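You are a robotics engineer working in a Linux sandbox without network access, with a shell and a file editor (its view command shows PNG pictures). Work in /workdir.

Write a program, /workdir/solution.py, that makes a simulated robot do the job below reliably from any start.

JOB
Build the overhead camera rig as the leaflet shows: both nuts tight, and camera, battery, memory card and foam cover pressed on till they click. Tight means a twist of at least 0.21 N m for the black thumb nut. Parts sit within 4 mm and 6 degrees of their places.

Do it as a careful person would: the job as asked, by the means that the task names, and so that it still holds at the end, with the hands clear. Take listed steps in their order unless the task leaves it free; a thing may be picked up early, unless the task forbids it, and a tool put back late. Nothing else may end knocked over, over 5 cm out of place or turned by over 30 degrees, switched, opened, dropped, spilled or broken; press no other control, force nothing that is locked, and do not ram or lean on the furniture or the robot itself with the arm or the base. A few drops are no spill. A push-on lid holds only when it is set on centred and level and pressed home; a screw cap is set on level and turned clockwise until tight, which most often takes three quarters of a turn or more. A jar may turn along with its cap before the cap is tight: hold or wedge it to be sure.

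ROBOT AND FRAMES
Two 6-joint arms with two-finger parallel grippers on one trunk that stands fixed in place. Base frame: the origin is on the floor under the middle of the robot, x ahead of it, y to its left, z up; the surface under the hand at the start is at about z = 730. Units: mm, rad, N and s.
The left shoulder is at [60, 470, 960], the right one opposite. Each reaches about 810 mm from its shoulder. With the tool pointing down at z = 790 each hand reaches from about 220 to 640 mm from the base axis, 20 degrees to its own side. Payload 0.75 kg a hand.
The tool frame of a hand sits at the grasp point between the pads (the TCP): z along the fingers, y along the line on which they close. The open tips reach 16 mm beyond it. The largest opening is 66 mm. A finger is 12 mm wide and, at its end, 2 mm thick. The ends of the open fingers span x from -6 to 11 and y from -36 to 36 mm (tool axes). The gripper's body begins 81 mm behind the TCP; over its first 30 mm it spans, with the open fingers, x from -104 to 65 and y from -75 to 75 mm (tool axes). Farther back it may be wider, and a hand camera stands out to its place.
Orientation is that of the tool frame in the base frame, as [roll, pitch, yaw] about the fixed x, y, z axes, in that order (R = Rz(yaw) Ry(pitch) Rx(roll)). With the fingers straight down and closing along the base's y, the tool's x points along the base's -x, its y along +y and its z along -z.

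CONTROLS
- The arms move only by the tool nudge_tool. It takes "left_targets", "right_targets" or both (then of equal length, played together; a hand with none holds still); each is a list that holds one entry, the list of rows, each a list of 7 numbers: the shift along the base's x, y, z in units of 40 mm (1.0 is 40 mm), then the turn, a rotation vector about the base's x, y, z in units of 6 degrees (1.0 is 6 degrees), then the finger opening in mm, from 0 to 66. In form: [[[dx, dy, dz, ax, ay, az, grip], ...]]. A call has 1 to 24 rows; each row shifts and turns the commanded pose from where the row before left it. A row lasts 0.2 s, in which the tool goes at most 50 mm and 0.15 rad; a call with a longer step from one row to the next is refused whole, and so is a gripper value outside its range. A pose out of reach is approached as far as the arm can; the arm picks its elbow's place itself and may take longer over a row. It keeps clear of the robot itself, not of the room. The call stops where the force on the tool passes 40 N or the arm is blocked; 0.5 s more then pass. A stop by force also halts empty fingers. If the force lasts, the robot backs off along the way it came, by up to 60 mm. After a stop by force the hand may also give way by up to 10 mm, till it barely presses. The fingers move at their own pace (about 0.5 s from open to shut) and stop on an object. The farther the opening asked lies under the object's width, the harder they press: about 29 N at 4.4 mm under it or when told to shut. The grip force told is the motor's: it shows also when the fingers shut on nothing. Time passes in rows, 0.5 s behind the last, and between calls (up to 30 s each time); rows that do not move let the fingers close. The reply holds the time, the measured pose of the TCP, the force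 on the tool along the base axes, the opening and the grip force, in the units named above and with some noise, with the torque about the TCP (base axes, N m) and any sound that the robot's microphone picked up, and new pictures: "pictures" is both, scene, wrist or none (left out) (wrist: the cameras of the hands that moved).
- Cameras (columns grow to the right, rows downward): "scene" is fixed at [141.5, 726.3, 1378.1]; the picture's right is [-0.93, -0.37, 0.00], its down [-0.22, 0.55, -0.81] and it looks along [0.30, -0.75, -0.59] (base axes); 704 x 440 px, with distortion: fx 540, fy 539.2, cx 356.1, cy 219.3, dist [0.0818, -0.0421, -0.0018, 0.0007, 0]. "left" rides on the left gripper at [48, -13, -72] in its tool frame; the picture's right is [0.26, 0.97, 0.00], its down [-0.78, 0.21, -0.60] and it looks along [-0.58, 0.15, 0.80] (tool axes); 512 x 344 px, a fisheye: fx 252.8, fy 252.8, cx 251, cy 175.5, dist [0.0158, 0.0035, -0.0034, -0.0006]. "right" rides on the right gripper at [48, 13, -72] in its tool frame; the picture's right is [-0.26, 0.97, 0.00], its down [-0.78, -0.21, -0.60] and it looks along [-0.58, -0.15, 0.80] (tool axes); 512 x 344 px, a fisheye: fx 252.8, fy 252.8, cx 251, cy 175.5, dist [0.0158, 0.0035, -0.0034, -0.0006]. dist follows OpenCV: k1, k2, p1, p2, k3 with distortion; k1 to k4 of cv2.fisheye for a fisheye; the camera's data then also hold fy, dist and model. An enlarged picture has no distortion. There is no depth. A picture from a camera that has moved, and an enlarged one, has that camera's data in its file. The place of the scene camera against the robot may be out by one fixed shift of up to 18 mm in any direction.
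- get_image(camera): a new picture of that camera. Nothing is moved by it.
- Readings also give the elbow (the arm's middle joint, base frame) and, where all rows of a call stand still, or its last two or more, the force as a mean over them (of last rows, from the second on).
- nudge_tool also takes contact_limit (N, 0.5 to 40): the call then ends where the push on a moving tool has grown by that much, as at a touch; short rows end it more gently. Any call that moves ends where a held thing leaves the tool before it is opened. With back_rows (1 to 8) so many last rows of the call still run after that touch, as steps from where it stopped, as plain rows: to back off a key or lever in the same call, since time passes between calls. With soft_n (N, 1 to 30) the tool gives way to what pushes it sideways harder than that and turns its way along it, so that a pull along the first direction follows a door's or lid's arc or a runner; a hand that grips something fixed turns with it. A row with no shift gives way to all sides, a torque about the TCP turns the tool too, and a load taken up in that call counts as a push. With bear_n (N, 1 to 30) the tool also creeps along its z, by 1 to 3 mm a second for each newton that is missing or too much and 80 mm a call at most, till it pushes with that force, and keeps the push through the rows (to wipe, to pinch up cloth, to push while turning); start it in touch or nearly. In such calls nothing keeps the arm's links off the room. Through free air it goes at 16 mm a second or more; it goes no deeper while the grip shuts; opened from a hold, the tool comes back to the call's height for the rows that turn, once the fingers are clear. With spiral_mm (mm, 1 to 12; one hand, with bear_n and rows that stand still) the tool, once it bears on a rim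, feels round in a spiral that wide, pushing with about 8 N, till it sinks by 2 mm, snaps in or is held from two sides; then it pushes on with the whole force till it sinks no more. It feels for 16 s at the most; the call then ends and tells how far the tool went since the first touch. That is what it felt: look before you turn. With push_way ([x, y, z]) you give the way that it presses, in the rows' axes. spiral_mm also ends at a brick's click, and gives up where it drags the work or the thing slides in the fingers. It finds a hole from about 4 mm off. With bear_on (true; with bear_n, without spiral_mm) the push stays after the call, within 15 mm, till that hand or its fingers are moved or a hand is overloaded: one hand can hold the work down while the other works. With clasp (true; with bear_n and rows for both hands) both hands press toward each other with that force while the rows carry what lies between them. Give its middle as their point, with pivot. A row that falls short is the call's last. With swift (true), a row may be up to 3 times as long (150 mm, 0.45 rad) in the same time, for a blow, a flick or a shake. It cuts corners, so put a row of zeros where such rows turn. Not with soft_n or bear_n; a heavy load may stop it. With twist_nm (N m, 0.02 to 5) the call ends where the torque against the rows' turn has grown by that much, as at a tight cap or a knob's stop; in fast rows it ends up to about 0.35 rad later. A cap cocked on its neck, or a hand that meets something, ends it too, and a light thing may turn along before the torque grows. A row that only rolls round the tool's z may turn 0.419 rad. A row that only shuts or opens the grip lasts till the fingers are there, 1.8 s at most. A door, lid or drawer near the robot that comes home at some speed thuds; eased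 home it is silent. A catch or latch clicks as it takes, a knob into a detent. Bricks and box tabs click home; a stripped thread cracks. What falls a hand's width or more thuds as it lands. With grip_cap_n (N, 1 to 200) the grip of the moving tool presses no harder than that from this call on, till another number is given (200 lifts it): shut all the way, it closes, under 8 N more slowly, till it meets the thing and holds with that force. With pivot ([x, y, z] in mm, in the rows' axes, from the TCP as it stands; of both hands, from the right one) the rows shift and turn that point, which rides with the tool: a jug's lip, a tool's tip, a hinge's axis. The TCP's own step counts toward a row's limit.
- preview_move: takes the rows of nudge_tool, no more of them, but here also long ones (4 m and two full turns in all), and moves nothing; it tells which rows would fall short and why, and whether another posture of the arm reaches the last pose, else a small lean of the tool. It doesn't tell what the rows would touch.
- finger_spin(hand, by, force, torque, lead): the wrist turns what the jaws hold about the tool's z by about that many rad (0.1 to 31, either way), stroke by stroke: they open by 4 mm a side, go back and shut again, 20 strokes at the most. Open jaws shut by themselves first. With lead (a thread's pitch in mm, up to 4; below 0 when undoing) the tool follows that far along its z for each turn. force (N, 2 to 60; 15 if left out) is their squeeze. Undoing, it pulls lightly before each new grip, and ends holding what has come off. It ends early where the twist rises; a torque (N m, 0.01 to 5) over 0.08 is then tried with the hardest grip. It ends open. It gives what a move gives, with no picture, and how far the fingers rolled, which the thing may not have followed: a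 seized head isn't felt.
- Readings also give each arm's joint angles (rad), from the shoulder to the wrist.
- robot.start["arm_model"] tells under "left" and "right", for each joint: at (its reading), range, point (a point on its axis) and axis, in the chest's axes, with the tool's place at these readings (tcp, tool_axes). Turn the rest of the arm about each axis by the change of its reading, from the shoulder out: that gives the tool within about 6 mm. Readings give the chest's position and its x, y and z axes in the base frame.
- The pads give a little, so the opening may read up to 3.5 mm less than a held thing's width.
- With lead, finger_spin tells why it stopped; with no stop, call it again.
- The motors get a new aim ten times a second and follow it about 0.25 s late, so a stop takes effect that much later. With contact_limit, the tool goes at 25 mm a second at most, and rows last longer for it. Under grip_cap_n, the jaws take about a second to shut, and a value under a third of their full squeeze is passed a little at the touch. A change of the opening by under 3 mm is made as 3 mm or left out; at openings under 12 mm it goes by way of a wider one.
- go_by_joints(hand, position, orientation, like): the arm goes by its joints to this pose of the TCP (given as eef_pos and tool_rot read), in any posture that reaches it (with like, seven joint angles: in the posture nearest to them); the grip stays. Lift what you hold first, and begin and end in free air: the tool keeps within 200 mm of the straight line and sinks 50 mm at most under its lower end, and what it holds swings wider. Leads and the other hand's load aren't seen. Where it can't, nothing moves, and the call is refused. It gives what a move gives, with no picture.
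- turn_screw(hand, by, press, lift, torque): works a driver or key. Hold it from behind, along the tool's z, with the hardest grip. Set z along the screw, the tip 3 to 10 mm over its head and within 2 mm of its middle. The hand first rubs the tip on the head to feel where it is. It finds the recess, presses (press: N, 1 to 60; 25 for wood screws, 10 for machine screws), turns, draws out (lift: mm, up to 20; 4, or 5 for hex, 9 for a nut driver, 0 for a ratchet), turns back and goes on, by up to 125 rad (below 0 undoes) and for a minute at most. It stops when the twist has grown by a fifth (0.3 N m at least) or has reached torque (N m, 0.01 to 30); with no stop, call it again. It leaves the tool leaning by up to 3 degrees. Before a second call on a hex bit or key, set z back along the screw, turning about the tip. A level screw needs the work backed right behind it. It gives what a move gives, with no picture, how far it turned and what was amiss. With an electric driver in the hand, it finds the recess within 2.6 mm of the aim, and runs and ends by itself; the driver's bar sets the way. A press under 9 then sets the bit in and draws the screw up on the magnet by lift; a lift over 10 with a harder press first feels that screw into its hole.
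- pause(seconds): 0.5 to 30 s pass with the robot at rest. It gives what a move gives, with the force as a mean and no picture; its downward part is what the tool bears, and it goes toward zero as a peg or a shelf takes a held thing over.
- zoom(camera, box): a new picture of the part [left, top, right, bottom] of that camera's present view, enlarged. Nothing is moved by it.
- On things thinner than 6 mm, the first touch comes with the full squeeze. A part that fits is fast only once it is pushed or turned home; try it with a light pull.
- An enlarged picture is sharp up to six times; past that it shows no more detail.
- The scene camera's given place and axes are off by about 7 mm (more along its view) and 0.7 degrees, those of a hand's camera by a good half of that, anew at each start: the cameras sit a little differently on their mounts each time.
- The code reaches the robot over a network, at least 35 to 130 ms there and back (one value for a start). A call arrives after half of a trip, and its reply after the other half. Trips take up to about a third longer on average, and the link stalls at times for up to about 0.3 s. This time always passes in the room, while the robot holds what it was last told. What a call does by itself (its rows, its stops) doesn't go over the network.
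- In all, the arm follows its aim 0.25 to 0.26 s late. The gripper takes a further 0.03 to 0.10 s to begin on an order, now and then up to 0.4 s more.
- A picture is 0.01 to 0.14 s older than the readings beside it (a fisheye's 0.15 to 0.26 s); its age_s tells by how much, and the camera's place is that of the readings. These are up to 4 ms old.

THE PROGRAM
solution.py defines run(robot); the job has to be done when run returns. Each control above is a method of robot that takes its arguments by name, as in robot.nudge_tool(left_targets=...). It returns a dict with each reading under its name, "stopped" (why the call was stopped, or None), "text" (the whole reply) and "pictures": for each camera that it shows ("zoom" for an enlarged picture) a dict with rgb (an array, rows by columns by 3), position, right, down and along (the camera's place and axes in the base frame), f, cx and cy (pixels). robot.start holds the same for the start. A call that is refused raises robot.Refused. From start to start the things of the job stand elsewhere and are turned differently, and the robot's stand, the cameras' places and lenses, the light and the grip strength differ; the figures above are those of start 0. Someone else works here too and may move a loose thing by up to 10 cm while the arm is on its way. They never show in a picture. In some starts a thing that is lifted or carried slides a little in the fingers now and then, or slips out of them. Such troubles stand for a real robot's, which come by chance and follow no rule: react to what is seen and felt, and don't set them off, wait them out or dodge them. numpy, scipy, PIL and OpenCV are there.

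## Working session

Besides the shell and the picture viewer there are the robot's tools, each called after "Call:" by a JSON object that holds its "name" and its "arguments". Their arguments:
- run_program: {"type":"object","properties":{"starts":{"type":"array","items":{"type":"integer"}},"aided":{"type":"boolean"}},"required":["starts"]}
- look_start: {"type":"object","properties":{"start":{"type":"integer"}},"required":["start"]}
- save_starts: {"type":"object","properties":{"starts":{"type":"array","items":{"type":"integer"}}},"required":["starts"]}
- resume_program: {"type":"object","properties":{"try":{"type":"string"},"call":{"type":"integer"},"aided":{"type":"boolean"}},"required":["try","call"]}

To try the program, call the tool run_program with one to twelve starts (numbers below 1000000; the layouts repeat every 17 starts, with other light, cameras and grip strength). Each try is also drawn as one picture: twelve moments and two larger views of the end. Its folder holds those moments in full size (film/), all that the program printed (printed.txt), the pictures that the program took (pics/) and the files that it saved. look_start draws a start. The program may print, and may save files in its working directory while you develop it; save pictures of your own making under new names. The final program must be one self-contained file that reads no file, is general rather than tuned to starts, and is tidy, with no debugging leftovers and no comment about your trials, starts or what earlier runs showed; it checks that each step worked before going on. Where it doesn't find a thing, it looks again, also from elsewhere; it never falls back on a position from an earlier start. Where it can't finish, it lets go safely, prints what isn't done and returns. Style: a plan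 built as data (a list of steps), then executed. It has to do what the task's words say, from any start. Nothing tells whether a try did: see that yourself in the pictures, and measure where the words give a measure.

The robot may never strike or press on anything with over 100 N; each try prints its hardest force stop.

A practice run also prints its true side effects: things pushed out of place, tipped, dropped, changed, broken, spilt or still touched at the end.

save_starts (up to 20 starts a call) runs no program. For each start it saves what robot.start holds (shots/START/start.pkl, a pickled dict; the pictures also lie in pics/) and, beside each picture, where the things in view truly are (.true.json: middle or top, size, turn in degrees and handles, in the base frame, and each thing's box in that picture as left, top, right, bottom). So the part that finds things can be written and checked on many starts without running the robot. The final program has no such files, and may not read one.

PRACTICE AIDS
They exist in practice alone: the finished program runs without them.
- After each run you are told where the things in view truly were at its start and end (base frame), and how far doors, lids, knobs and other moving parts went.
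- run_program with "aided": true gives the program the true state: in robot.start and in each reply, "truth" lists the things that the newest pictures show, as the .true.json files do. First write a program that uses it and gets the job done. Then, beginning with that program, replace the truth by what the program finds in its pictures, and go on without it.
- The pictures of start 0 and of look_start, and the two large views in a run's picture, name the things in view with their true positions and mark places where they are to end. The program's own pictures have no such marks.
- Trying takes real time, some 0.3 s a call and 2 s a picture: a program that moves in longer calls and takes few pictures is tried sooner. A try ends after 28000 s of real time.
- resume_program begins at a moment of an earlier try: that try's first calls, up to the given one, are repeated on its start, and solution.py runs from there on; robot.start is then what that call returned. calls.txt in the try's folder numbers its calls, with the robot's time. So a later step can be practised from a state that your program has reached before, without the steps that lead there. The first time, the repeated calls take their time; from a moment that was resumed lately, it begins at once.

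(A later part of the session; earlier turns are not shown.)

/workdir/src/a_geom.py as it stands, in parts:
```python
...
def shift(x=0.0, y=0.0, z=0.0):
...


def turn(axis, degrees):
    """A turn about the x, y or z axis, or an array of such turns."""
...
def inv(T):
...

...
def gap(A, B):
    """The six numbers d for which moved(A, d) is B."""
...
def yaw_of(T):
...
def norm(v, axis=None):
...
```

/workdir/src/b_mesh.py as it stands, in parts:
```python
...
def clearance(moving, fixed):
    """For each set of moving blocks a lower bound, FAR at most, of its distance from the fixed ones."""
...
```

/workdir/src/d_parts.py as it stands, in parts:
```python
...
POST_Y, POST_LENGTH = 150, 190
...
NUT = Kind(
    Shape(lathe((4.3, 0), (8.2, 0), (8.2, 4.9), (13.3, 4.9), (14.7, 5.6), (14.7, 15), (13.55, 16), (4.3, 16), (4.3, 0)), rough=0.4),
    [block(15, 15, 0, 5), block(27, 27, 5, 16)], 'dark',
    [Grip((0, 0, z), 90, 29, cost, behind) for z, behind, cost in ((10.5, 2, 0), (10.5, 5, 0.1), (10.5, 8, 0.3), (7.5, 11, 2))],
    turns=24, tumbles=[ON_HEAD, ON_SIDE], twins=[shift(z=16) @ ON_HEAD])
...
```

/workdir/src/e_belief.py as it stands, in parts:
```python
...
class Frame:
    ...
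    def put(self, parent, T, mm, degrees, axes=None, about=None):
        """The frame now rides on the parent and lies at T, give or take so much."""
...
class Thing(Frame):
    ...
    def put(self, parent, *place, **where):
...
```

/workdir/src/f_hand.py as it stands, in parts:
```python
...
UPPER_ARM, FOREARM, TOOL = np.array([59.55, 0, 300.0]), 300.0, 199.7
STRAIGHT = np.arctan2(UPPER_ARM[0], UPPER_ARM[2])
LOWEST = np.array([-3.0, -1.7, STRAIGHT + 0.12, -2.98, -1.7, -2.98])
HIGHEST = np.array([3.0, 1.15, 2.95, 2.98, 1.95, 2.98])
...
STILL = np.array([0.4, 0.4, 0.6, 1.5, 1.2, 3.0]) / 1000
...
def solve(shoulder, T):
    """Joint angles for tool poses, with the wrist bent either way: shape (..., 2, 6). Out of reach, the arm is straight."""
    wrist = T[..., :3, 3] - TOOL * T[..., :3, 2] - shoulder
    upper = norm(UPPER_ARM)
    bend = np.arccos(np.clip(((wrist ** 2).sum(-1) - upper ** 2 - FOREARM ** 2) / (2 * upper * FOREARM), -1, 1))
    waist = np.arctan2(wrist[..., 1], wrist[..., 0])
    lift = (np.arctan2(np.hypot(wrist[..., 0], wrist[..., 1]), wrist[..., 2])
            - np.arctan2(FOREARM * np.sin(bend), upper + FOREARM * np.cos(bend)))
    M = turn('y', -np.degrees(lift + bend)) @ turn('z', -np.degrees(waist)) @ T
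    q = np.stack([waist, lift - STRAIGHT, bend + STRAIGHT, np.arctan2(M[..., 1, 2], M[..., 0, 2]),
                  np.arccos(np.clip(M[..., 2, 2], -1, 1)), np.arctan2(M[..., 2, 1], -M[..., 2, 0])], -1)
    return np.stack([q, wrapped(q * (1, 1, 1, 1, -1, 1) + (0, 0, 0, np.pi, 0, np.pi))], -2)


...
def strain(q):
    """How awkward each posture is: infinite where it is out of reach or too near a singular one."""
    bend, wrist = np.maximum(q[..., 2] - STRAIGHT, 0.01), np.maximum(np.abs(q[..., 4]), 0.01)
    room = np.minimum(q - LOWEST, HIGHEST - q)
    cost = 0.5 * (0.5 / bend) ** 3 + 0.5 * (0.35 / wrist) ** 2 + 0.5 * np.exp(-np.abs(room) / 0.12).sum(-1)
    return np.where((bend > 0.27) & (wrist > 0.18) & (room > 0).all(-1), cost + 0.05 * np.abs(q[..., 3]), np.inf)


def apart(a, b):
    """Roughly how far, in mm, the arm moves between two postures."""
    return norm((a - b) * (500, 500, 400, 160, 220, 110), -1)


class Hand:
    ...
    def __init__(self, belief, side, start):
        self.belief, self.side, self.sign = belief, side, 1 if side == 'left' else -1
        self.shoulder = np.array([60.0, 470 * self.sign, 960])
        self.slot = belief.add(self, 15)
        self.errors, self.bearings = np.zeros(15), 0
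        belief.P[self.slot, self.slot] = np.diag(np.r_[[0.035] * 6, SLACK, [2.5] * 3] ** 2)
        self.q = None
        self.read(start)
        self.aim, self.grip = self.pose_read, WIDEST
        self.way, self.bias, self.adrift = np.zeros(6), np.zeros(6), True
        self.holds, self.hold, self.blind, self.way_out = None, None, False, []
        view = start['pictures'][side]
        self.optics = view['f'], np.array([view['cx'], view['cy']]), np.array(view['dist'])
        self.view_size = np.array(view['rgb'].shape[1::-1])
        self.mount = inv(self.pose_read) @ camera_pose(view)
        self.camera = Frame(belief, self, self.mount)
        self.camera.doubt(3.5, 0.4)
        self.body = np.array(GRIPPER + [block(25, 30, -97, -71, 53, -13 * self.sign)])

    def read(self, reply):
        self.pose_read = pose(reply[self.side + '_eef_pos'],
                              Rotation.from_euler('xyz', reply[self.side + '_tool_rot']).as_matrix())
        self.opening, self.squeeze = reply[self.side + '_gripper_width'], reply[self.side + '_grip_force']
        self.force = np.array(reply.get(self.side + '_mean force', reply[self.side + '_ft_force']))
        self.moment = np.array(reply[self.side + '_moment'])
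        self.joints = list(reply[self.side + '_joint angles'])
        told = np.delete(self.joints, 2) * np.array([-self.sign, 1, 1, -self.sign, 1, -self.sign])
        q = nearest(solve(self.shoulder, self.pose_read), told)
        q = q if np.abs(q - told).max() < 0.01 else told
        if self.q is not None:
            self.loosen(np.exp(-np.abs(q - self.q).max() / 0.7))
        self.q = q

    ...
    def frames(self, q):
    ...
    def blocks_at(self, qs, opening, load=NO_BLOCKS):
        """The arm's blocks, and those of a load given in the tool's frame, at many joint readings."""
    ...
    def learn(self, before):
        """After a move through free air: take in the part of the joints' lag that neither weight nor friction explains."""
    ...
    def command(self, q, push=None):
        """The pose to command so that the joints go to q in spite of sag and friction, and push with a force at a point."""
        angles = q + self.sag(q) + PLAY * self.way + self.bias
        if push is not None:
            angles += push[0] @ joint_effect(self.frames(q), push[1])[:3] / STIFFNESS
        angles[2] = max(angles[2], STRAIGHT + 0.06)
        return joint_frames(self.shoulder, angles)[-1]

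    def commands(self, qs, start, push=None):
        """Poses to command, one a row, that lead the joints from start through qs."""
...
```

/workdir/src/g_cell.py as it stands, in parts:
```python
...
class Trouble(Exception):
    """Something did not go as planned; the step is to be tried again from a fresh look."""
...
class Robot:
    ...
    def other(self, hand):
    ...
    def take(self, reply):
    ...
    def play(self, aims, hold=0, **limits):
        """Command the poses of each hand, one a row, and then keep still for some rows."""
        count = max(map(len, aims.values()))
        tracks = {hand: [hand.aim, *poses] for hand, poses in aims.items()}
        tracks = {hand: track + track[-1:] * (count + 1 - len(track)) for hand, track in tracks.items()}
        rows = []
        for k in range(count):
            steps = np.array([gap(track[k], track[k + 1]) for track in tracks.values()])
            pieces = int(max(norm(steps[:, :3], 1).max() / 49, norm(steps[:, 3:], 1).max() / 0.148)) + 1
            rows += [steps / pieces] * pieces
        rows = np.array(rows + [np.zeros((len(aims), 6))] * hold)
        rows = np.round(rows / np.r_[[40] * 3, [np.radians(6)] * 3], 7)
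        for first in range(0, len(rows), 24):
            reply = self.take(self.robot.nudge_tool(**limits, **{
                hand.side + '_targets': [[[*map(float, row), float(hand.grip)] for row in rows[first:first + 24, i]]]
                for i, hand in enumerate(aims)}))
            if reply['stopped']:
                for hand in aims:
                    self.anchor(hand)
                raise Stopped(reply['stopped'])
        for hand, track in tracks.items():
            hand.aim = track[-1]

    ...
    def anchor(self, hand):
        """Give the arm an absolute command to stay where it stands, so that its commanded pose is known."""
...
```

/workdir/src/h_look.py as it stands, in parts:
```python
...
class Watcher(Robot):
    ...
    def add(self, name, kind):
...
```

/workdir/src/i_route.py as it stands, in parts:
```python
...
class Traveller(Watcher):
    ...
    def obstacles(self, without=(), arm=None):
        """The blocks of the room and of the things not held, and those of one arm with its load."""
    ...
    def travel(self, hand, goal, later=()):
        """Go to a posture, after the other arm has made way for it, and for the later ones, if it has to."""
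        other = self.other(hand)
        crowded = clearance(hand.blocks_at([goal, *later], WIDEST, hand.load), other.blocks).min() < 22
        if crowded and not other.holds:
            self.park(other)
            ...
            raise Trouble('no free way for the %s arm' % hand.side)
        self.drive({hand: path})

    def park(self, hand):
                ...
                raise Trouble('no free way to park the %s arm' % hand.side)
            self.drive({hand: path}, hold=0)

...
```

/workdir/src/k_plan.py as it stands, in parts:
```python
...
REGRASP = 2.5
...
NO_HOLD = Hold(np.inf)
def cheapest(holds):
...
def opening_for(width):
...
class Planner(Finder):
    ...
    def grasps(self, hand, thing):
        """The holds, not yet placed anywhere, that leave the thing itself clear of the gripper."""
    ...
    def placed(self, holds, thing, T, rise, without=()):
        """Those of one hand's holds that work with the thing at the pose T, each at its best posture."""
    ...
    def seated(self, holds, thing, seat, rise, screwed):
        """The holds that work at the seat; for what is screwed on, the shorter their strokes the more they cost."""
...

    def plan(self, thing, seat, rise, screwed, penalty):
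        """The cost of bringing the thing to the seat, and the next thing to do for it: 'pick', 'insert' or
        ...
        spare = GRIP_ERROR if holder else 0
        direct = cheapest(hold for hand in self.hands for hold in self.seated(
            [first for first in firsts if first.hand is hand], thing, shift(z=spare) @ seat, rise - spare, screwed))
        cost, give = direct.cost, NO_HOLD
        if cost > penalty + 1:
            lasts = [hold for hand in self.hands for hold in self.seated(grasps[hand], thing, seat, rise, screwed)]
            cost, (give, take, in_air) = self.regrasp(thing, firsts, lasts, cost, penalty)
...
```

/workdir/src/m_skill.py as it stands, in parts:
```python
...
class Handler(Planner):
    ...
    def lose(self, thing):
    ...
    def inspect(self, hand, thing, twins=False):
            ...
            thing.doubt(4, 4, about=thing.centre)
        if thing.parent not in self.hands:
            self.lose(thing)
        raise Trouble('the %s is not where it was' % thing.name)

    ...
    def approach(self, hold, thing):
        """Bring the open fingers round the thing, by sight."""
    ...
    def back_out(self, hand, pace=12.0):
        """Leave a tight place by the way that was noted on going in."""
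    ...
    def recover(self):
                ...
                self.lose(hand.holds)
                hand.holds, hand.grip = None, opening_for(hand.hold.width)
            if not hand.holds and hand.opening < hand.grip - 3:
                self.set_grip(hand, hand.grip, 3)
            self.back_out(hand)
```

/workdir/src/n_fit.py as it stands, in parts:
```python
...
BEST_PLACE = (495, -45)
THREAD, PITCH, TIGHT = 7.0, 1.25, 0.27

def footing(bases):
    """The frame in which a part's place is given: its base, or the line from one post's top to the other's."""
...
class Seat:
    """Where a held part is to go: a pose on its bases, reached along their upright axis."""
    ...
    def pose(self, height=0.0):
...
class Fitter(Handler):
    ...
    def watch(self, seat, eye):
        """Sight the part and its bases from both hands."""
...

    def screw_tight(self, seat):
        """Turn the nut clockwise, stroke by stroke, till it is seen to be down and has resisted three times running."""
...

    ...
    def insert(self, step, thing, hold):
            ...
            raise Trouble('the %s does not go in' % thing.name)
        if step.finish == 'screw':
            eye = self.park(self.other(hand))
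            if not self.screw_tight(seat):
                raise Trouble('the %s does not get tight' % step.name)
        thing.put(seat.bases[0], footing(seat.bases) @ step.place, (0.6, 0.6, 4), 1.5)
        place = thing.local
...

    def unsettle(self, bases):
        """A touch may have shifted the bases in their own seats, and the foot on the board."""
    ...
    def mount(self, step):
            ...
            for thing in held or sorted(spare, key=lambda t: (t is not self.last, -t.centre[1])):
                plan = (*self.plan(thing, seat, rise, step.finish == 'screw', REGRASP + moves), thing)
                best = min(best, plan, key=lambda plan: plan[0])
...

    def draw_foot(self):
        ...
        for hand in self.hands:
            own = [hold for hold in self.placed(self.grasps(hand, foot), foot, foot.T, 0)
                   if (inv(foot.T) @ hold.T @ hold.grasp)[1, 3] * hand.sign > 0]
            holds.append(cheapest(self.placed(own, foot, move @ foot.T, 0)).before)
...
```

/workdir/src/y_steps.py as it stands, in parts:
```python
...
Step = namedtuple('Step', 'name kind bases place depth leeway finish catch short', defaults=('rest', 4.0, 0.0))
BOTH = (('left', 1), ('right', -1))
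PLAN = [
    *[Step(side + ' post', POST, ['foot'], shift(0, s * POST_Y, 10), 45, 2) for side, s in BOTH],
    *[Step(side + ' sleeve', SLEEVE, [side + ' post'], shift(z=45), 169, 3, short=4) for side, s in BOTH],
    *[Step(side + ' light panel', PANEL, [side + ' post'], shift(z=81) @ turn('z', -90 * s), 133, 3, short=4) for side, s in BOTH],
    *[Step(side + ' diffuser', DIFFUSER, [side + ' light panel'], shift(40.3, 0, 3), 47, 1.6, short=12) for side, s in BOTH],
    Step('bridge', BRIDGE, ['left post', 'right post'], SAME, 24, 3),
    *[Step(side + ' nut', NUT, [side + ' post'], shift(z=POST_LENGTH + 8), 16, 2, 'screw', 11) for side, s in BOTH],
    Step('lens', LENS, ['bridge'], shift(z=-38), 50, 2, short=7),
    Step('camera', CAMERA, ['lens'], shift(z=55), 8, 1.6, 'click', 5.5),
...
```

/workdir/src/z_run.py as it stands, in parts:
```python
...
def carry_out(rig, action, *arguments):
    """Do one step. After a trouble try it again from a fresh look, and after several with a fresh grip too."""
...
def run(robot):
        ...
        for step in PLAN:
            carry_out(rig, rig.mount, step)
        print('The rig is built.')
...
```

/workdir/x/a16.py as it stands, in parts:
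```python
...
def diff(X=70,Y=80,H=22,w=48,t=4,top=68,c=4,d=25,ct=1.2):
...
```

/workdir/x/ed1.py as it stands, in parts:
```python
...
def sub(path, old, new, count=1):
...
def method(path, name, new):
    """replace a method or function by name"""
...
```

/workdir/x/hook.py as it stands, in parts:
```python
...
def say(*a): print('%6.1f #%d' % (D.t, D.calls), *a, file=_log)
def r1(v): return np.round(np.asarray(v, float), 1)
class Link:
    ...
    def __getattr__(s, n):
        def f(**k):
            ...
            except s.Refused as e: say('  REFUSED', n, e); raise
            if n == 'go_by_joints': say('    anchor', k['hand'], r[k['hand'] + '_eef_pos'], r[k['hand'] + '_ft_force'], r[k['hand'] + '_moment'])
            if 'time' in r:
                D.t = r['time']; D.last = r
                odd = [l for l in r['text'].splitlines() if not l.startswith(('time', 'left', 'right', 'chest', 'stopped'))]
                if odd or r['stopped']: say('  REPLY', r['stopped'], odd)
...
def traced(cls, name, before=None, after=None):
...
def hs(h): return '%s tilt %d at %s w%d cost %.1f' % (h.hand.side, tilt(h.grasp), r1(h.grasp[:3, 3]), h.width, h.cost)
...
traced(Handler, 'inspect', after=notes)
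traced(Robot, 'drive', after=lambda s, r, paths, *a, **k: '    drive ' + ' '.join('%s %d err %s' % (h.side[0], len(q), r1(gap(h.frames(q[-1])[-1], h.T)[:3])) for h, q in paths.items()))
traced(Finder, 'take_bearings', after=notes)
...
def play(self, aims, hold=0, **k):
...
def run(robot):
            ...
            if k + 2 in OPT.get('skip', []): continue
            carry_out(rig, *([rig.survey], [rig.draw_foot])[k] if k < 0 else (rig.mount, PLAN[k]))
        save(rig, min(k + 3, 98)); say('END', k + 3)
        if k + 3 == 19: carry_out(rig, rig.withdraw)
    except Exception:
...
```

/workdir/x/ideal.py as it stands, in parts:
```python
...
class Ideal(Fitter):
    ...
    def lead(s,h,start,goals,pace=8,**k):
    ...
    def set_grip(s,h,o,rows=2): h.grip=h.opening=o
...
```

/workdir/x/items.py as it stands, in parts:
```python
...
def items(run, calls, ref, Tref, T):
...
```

```bash
cd /workdir && cat > x/ed2.py <<'EOF'
exec(open('x/ed1.py').read())
# elbow and wrist
sub('src/f_hand.py','''LOWEST = np.array([-3.0, -1.7, STRAIGHT + 0.12,''','''LEAST_BEND = 0.2
LOWEST = np.array([-3.0, -1.7, STRAIGHT + LEAST_BEND,''')
sub('src/f_hand.py','''Out of reach, the arm is straight."""''','''The elbow always stays a little bent."""''')
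sub('src/f_hand.py','''(2 * upper * FOREARM), -1, 1))''','''(2 * upper * FOREARM), -1, np.cos(LEAST_BEND)))''')
sub('src/f_hand.py','''        angles[2] = max(angles[2], STRAIGHT + 0.06)
''','')
sub('src/f_hand.py','''    room = np.minimum(q - LOWEST, HIGHEST - q)
    cost = 0.5 * (0.5 / bend) ** 3''','''    room = np.minimum(q - LOWEST, HIGHEST - q)
    cost = 0.45 * (0.5 / bend) ** 3''')
sub('src/f_hand.py','''def apart(a, b):''','''def singular(q):
    """Whether the wrist or the elbow is so nearly straight that the arm may stall or fold the wrong way."""
    return abs(q[4]) < 0.15 or q[2] < STRAIGHT + 0.8 * LEAST_BEND


def apart(a, b):''')
sub('src/f_hand.py','''        self.joints = list(reply[self.side + '_joint angles'])
        told = np.delete(self.joints, 2) * np.array([-self.sign, 1, 1, -self.sign, 1, -self.sign])
''','''        told = np.delete(reply[self.side + '_joint angles'], 2) * self.senses
''')
sub('src/f_hand.py','''        self.slot = belief.add(self, 15)
''','''        self.senses = np.array([-self.sign, 1, 1, -self.sign, 1, -self.sign])
        self.slot = belief.add(self, 15)
''')
method('src/g_cell.py','drive','''
    def drive(self, hand, qs):
        """A long move through free air along joint readings: by rows, but by the joints where a posture is singular."""
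        awkward = [singular(a) or singular(b) for a, b in zip([hand.q, *qs], qs)]
        for by_joints, indices in itertools.groupby(range(len(qs)), awkward.__getitem__):
            part = [qs[k] for k in indices]
            if by_joints:
                for q in part[::-5][::-1]:
                    self.go(hand, q)
            else:
                if hand.adrift:
                    self.go(hand, hand.q)
                self.play({hand: hand.commands(part, hand.q)}, 1)
            if hand.adrift or norm(gap(hand.T, hand.frames(part[-1])[-1])[:3]) > 35 or np.abs(hand.q - part[-1]).max() > 0.3:
                hand.adrift = True
                raise Trouble('the %s arm did not get where it was sent' % hand.side)
        hand.learn(qs[max(len(qs) - 4, 0)])
''')
method('src/g_cell.py','anchor','''
    def go(self, hand, q):
        """Give the arm an absolute command to go by its joints to q, after which its commanded pose is known."""
        hand.way = np.zeros(6)
        aim, like = hand.command(q), np.insert(q * hand.senses, 2, 0)
        try:
            self.take(self.robot.go_by_joints(hand=hand.side, position=aim[:3, 3].tolist(), like=like.tolist(),
                                              orientation=Rotation.from_matrix(aim[:3, :3]).as_euler('xyz').tolist()))
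            hand.aim, hand.adrift = aim, False
        except self.robot.Refused:
            hand.aim, hand.adrift = hand.command(hand.q), True
''')
sub('src/g_cell.py','''                    self.anchor(hand)
                raise''','''                    self.go(hand, hand.q)
                raise''')
sub('src/i_route.py','self.drive({hand: path})','self.drive(hand, path)')
sub('src/i_route.py','self.drive({hand: path}, hold=0)','self.drive(hand, path)')
# nuts
method('src/k_plan.py','swing','''
    def swing(self, hold, thing):
        """The turns about its upright axis, in degrees, between which the hand can go with the thing."""
        hand, angles = hold.hand, np.arange(-90, 91, 6)
        qs = hand.angles(hold.T @ turn('z', angles) @ hold.grasp)[:, int(hold.q[0][4] < 0)]
        blocks, fixed = hand.blocks_at(qs, opening_for(hold.width)), self.obstacles([thing])
        free = (strain(qs) < 4) & (clearance(blocks[:, :8], fixed) > 1) & (clearance(blocks[:, 8:], fixed) > 10)
        free[1:] &= np.abs(np.diff(qs, axis=0)).max(1) < 0.3
        return (max(angles[~free & (angles > 0)].min(initial=96) - 6, 0), min(angles[~free & (angles < 0)].max(initial=-96) + 6, 0))
''')
method('src/k_plan.py','seated','''
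    def turning_hold(self, thing, seat, rise):
        """The best hold for screwing the thing down to its seat: one with long strokes, and as nearly from above as may be."""
        holds = [hold for hand in self.hands for hold in self.placed(self.grasps(hand, thing), thing, seat, rise)]
        return cheapest(hold._replace(cost=hold.cost + (120 / (np.ptp(self.swing(hold, thing)) + 1)) ** 2 + 2 * hold.grasp[2, 2])
                        for hold in holds)
''')
sub('src/k_plan.py','def plan(self, thing, seat, rise, screwed, penalty):','def plan(self, thing, seat, rise, penalty):')
sub('src/k_plan.py','''hold in self.seated(
            [first for first in firsts if first.hand is hand], thing, shift(z=spare) @ seat, rise - spare, screwed))''','''hold in self.placed(
            [first for first in firsts if first.hand is hand], thing, shift(z=spare) @ seat, rise - spare))''')
sub('src/k_plan.py','self.seated(grasps[hand], thing, seat, rise, screwed)','self.placed(grasps[hand], thing, seat, rise)')
sub('src/n_fit.py',"rise, step.finish == 'screw', REGRASP","rise, REGRASP")
sub('src/n_fit.py','''        if step.finish == 'screw':
            eye = self.park(self.other(hand))
            if not self.screw_tight(seat):
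                raise Trouble('the %s does not get tight' % step.name)
''','')
sub('src/n_fit.py','THREAD, PITCH, TIGHT = 7.0, 1.25, 0.27','THREAD, PITCH, TEST_STROKE = 7.0, 1.25, 30\n# Twists in N m: one at which a nut may have come down, and the 0.21 that is asked for with the arm\'s friction on top.\nSNUG, TIGHT = 0.16, 0.29')
method('src/n_fit.py','screw_tight','''
    def stroke(self, seat, hold, height, angles, degrees, wait, **limits):
        """Move the hand round the nut between two angles, by so many degrees a row, after some rows for the fingers."""
        angles = np.r_[angles[:1] * wait, np.linspace(*angles, int(np.ptp(angles) / degrees) + 2)[1:]]
        self.lead(seat.hand, seat.hand.q, seat.pose(height) @ turn('z', angles) @ hold.grasp, 40, **limits)

    def twist(self, seat, hold, height, start, end, testing):
        """Grip the nut and turn it; gives the angle reached and the twist borne, SNUG if the stroke went astray."""
        hand, axis = seat.hand, seat.pose(height)
        hand.grip = hold.width - 8
        try:
            self.stroke(seat, hold, height - 1.5, [start, end], 4 if testing else 8, 3, twist_nm=1.0 if testing else SNUG)
        except Stopped:
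            return yaw_of(inv(axis) @ hand.T @ inv(hold.grasp)), SNUG
        if not hand.gripping:
            raise Trouble('the fingers did not shut on the %s' % seat.thing.name)
        astray = norm((hand.T @ inv(hold.grasp) - axis)[:2, 3]) > 6
        return end, max(hand.moment[2] + np.cross((hand.T - axis)[:3, 3], hand.force)[2] / 1000, SNUG * astray)

    def tighten(self, step):
        """Screw a nut down by long strokes, then by short ones till it is seen to be down and has twice running been tight."""
        bases = self.bases(step)
        nut = next(thing for thing in self.things if thing.kind is step.kind and thing.parent is bases[0])
        hold = self.turning_hold(nut, footing(bases) @ step.place, THREAD)
        if hold is NO_HOLD:
            raise Trouble('no way is seen to turn the %s' % nut.name)
        hand, seat, (first, last) = hold.hand, Seat(step, bases, nut, hold), self.swing(hold, nut)
        self.park(self.other(hand))
        self.approach(hold._replace(T=seat.pose(seat.height)), nut)
        hand.way_out.insert(0, hand.T)
        height, start, testing, tight = np.clip(seat.height, 0, THREAD), 0, False, 0
        for count in range(10 + int(10 * 360 / max(first - last, 20))):
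            end = max(start - TEST_STROKE, last) if testing else last
            height = max(height - 0.9 * PITCH * (start - end) / 360, 0)
            end, borne = self.twist(seat, hold, height, start, end, testing)
            testing, tight = borne >= SNUG, tight + 1 if testing and borne > TIGHT else 0
            start, hand.grip = min(first, TEST_STROKE / 2) if testing else first, hold.width + 12
            if testing:
                self.set_grip(hand, hand.grip)
            self.stroke(seat, hold, height, [end, start], 8, 1)
            hand.learn(hand.q - 2 * STILL * hand.way)
            nut.put(bases[0], seat.pose(height), (0.3, 0.3, 1.5), 0.5)
            if count % 6 == 0 or tight > 1:
                self.watch(seat, None)
                if tight > 1 and seat.height < 3:
                    nut.put(bases[0], seat.pose(), 0.4, 0.5)
                    self.unsettle(bases)
                    self.built[step.name] = nut
                    return self.back_out(hand)
                height = np.clip((height + seat.height) / 2, 0, THREAD)
        raise Trouble('the %s does not get tight' % nut.name)
''')
sub('src/y_steps.py','''    *[Step(side + ' nut', NUT, [side + ' post'], shift(z=POST_LENGTH + 8), 16, 2, 'screw', 11) for side, s in BOTH],
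''','''    *[step for side, s in BOTH for step in (
        Step(side + ' nut', NUT, [side + ' post'], shift(z=POST_LENGTH + 8 + THREAD), 16 - THREAD, 2),
        Step('tightening of the %s nut' % side, NUT, [side + ' post'], shift(z=POST_LENGTH + 8), 16, 2, 'screw'))],
''')
sub('src/z_run.py','carry_out(rig, rig.mount, step)',"carry_out(rig, rig.tighten if step.finish == 'screw' else rig.mount, step)")
sub('src/m_skill.py','''        if thing.parent not in self.hands:
            self.lose(thing)''','''        if thing.parent not in self.hands and not thing.built:
            self.lose(thing)''')
sub('src/m_skill.py','''            if not hand.holds and hand.opening < hand.grip - 3:
                self.set_grip(hand, hand.grip, 3)
''','''            if not hand.holds and hand.way_out:
                self.set_grip(hand, opening_for(hand.hold.width), 3)
''')
sub('src/m_skill.py','''                hand.holds, hand.grip = None, opening_for(hand.hold.width)
''','''                hand.holds, hand.way_out = None, hand.way_out or [hand.T]
''')
# dev harness
sub('x/hook.py',"""lambda s, r, paths, *a, **k: '    drive ' + ' '.join('%s %d err %s' % (h.side[0], len(q), r1(gap(h.frames(q[-1])[-1], h.T)[:3])) for h, q in paths.items()))""","""lambda s, r, h, q: '    drive %s %d err %s' % (h.side[0], len(q), r1(gap(h.frames(q[-1])[-1], h.T)[:3])))
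traced(Fitter, 'twist', after=lambda s, r, seat, hold, height, a, b, testing: '   twist %s h %.1f %d..%d/%d borne %.2f grip %.1f %.1f' % ('TEST' * bool(testing), height, a, r[0], b, r[1], seat.hand.opening, seat.hand.squeeze))
traced(Planner, 'turning_hold', after=lambda s, r, t, *a: '  turning %s swing %s' % (hs(r), s.swing(r, t)))
traced(Robot, 'go', after=lambda s, r, h, q: '    go %s q4 %.2f err %s dq %s' % (h.side[0], q[4], r1(gap(h.frames(q)[-1], h.T)[:3]), h.q - q))""")
sub('x/hook.py',"""            if n == 'go_by_joints': say('    anchor', k['hand'], r[k['hand'] + '_eef_pos'], r[k['hand'] + '_ft_force'], r[k['hand'] + '_moment'])
""","")
sub('x/hook.py',"else (rig.mount, PLAN[k]))","else (rig.tighten if PLAN[k].finish == 'screw' else rig.mount, PLAN[k]))")
sub('x/hook.py',"if k + 3 == 19:","if k + 1 == len(PLAN):")
sub('x/hook.py',"'chest', 'stopped'))]","'chest', 'stopped', 'stops so far'))]")
EOF
./py x/ed2.py && ./py build.py && sed -n 20,60p x/ideal.py
```

```text
    def slide_in(s,seat): s.lead(seat.hand,0,[seat.tool(seat.step.short)]); return True
    def route(s,h,g):
        t=time.process_time(); r=super().route(h,g); t=time.process_time()-t
        if r is None or t>2: s.note('ROUTE%s(%.0fs)'%('-FAIL' if r is None else '',t)); s.bad.append((h.side,h.q,g))
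        return r
    def note(s,x): s.notes.append(x)
    def pick(s,t,h): s.note('%s%d'%(h.hand.side[0],tilt(h.grasp))); super().pick(t,h)
    def set_down(s,t,h): s.note('_'); super().set_down(t,h)
    def hand_over(s,t,g,h): s.note('~%s%d'%(h.hand.side[0],tilt(h.grasp))); super().hand_over(t,g,h)
    def insert(s,st,t,h): s.note('c%.1f'%h.cost); super().insert(st,t,h)
    def post_watch(s,*a):
        e=super().post_watch(*a)
        if e is None: s.note('NOEYE')
        return e
def ideal(n):
    w=world(n,Ideal); w.notes=[]; w.rows=0; w.bad=[]; return w
if __name__=='__main__':
  for a in sys.argv[1:]:
    w=ideal(int(a)); out=[]; t0=time.process_time(); G['print']=lambda *a: w.note('['+' '.join(map(str,a[1:]))[:40]+']')
    try:
        x0=w.foot.T[:2,3]; carry_out(w,w.draw_foot); out.append('foot %s->%s'%(x0.round(),w.foot.T[:2,3].round())+''.join(w.notes))
        for st in PLAN:
            w.notes=[]; out.append(''.join(x[0] for x in st.name.split())+':'); carry_out(w,w.mount,st); out[-1]+=' '.join(w.notes)
    except (Lost,AttributeError) as e: out[-1]+=" ".join(w.notes[:9])+" LOST"
    del G['print']; print(a,'cpu %.0fs rows %d'%(time.process_time()-t0,w.rows),' | '.join(out),flush=True)
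```

```bash
cd /workdir && ls && wc -l src/*.py x/*.py | tail -80 && cat opt.json && cat build.py
```

```text
build.py
dev.py
montage.py
opt.json
pics
py
runs
shots
solution.py
src
start0
v
x
zm.py
    25 src/y_steps.py
    30 src/z_run.py
    23 x/a1.py
    27 x/a10.py
    23 x/a11.py
     6 x/a12.py
     8 x/a13.py
    19 x/a14.py
     5 x/a15.py
    24 x/a16.py
    24 x/a2.py
    20 x/a3.py
    11 x/a4.py
    16 x/a5.py
    29 x/a6.py
    37 x/a7.py
    30 x/a8.py
    16 x/a9.py
    34 x/cal.py
    14 x/crop.py
    23 x/e1.py
    30 x/e2.py
    20 x/e3.py
    43 x/e_fine.py
    28 x/e_k.py
     7 x/e_nut.py
    67 x/e_parts.py
    37 x/e_rep.py
    13 x/ed1.py
   169 x/ed2.py
    26 x/exp_foam.py
     7 x/fix.py
    13 x/held.py
   154 x/hook.py
    44 x/ideal.py
    19 x/items.py
    10 x/k.py
    18 x/kin.py
    29 x/lag.py
    17 x/lag2.py
    51 x/lib0.py
    29 x/m1.py
    21 x/m2.py
    19 x/m3.py
     4 x/mem.py
    14 x/n1.py
    11 x/n2.py
     4 x/n3.py
    25 x/n4.py
     4 x/n5.py
     8 x/ov.py
     4 x/p1.py
    16 x/probe.py
     8 x/q.py
    34 x/rp.py
    21 x/st.py
     9 x/t1.py
     9 x/t2.py
    31 x/t3.py
    19 x/t4.py
    35 x/t5.py
    41 x/t6.py
    33 x/t7.py
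    16 x/t_aside.py
    16 x/t_cal.py
     8 x/t_f.py
    11 x/t_flip.py
    15 x/t_flip2.py
    14 x/t_flip3.py
    58 x/t_hold.py
    20 x/t_hold2.py
    17 x/t_miss.py
    19 x/t_pan.py
    16 x/t_prior.py
     9 x/t_r.py
    17 x/t_tq.py
    20 x/true3.py
    13 x/tw.py
     6 x/why.py
  4196 total
{"until": 19}
"""./py build.py [extra files...]: solution.py = src/*.py + extras"""
import glob,sys
open('solution.py','w').write(''.join(open(f).read() for f in sorted(glob.glob('src/*.py')))+''.join('\n\n'+open(f).read() for f in sys.argv[1:]))
compile(open('solution.py').read(),'solution.py','exec')
```

```bash
cd /workdir && cat src/g_cell.py src/y_steps.py src/z_run.py
```

```text
# ---------------------------------------------------------------- moving

class Trouble(Exception):
    """Something did not go as planned; the step is to be tried again from a fresh look."""


class Stopped(Trouble):
    """The robot cut a move short."""


class Lost(Exception):
    """The job cannot go on."""


class Robot:
    """The two arms and the things on the table, and the calls that move the arms."""

    def __init__(self, robot):
        self.robot, self.belief = robot, Belief()
        self.hands = [Hand(self.belief, side, robot.start) for side in ('left', 'right')]
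        self.left, self.right = self.hands
        self.things, self.clicked = [], False

    def other(self, hand):
        return self.right if hand is self.left else self.left

    def take(self, reply):
        for hand in self.hands:
            hand.read(reply)
        self.clicked |= 'snap' in reply['text'] or 'click' in reply['text']
        return reply

    def play(self, aims, hold=0, **limits):
        """Command the poses of each hand, one a row, and then keep still for some rows."""
        count = max(map(len, aims.values()))
        tracks = {hand: [hand.aim, *poses] for hand, poses in aims.items()}
        tracks = {hand: track + track[-1:] * (count + 1 - len(track)) for hand, track in tracks.items()}
        rows = []
        for k in range(count):
            steps = np.array([gap(track[k], track[k + 1]) for track in tracks.values()])
            pieces = int(max(norm(steps[:, :3], 1).max() / 49, norm(steps[:, 3:], 1).max() / 0.148)) + 1
            rows += [steps / pieces] * pieces
        rows = np.array(rows + [np.zeros((len(aims), 6))] * hold)
        rows = np.round(rows / np.r_[[40] * 3, [np.radians(6)] * 3], 7)
        for first in range(0, len(rows), 24):
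            reply = self.take(self.robot.nudge_tool(**limits, **{
                hand.side + '_targets': [[[*map(float, row), float(hand.grip)] for row in rows[first:first + 24, i]]]
                for i, hand in enumerate(aims)}))
            if reply['stopped']:
                for hand in aims:
                    self.go(hand, hand.q)
                raise Stopped(reply['stopped'])
        for hand, track in tracks.items():
            hand.aim = track[-1]

    def drive(self, hand, qs):
        """A long move through free air along joint readings: by rows, but by the joints where a posture is singular."""
        awkward = [singular(a) or singular(b) for a, b in zip([hand.q, *qs], qs)]
        for by_joints, indices in itertools.groupby(range(len(qs)), awkward.__getitem__):
            part = [qs[k] for k in indices]
            if by_joints:
                for q in part[::-5][::-1]:
                    self.go(hand, q)
            else:
                if hand.adrift:
                    self.go(hand, hand.q)
                self.play({hand: hand.commands(part, hand.q)}, 1)
            if hand.adrift or norm(gap(hand.T, hand.frames(part[-1])[-1])[:3]) > 35 or np.abs(hand.q - part[-1]).max() > 0.3:
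                hand.adrift = True
                raise Trouble('the %s arm did not get where it was sent' % hand.side)
        hand.learn(qs[max(len(qs) - 4, 0)])

    def go(self, hand, q):
        """Give the arm an absolute command to go by its joints to q, after which its commanded pose is known."""
        hand.way = np.zeros(6)
        aim, like = hand.command(q), np.insert(q * hand.senses, 2, 0)
        try:
            self.take(self.robot.go_by_joints(hand=hand.side, position=aim[:3, 3].tolist(), like=like.tolist(),
                                              orientation=Rotation.from_matrix(aim[:3, :3]).as_euler('xyz').tolist()))
            hand.aim, hand.adrift = aim, False
        except self.robot.Refused:
            hand.aim, hand.adrift = hand.command(hand.q), True

    def glide(self, goals, pace=15.0, free=True):
        """Short straight moves to true tool poses."""
        before = {hand: hand.q for hand in goals}
        self.play({hand: hand.commands(hand.line(goal, pace), hand.q) for hand, goal in goals.items()})
        for hand in goals if free else ():
            hand.learn(before[hand])

    def lead(self, hand, start, goals, pace=8.0, push=None, **limits):
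        """Command straight moves on from the posture start, whatever holds the hand back; gives the posture aimed at."""
        qs = []
        for goal in goals:
            qs += hand.line(goal, pace, qs[-1] if qs else start)
        self.play({hand: hand.commands(qs, start, push)}, **limits)
        return qs[-1]

    def set_grip(self, hand, opening, rows=2):
        hand.grip = float(np.clip(opening, 0, WIDEST))
        self.play({hand: []}, rows)


# ---------------------------------------------------------------- the plan

# A part, what it goes on and where it sits there, how far it slides in, how far off the axis it still finds its way,
# how it is made fast, how far above its seat it may stop sliding, and how far above its seat it is let go.
Step = namedtuple('Step', 'name kind bases place depth leeway finish catch short', defaults=('rest', 4.0, 0.0))

BOTH = (('left', 1), ('right', -1))
PLAN = [
    *[Step(side + ' post', POST, ['foot'], shift(0, s * POST_Y, 10), 45, 2) for side, s in BOTH],
    *[Step(side + ' sleeve', SLEEVE, [side + ' post'], shift(z=45), 169, 3, short=4) for side, s in BOTH],
    *[Step(side + ' light panel', PANEL, [side + ' post'], shift(z=81) @ turn('z', -90 * s), 133, 3, short=4) for side, s in BOTH],
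    *[Step(side + ' diffuser', DIFFUSER, [side + ' light panel'], shift(40.3, 0, 3), 47, 1.6, short=12) for side, s in BOTH],
    Step('bridge', BRIDGE, ['left post', 'right post'], SAME, 24, 3),
    *[step for side, s in BOTH for step in (
        Step(side + ' nut', NUT, [side + ' post'], shift(z=POST_LENGTH + 8 + THREAD), 16 - THREAD, 2),
        Step('tightening of the %s nut' % side, NUT, [side + ' post'], shift(z=POST_LENGTH + 8), 16, 2, 'screw'))],
    Step('lens', LENS, ['bridge'], shift(z=-38), 50, 2, short=7),
    Step('camera', CAMERA, ['lens'], shift(z=55), 8, 1.6, 'click', 5.5),
    Step('memory card', CARD, ['camera'], shift(0, CARD_Y, 26), 16, 1, 'click', 11),
    Step('battery', BATTERY, ['camera'], shift(0, BATTERY_Y, 21), 21, 1, 'click', 17),
    Step('microphone', MIC, ['bridge'], shift(0, MIC_Y, 8), 18, 2),
    Step('foam cover', FOAM, ['microphone'], shift(z=50.5), 25.5, 2, 'click', 18),
]


ATTEMPTS = 9


def carry_out(rig, action, *arguments):
    """Do one step. After a trouble try it again from a fresh look, and after several with a fresh grip too."""
    for attempt in range(ATTEMPTS):
        try:
            rig.recover()
            if attempt % 4 == 0 and attempt:
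                rig.empty_hands()
            return action(*arguments)
        except (Trouble, rig.robot.Refused) as trouble:
            print('trouble:', trouble)
    raise Lost('the trouble does not end')


def run(robot):
    rig = Fitter(robot)
    try:
        carry_out(rig, rig.survey)
        carry_out(rig, rig.draw_foot)
        for step in PLAN:
            carry_out(rig, rig.tighten if step.finish == 'screw' else rig.mount, step)
        print('The rig is built.')
    except Lost as reason:
        print('Stopped: %s. Not done: %s.' % (reason, ', '.join(step.name for step in PLAN if step.name not in rig.built)))
    with contextlib.suppress(Lost):
        carry_out(rig, rig.withdraw)
```

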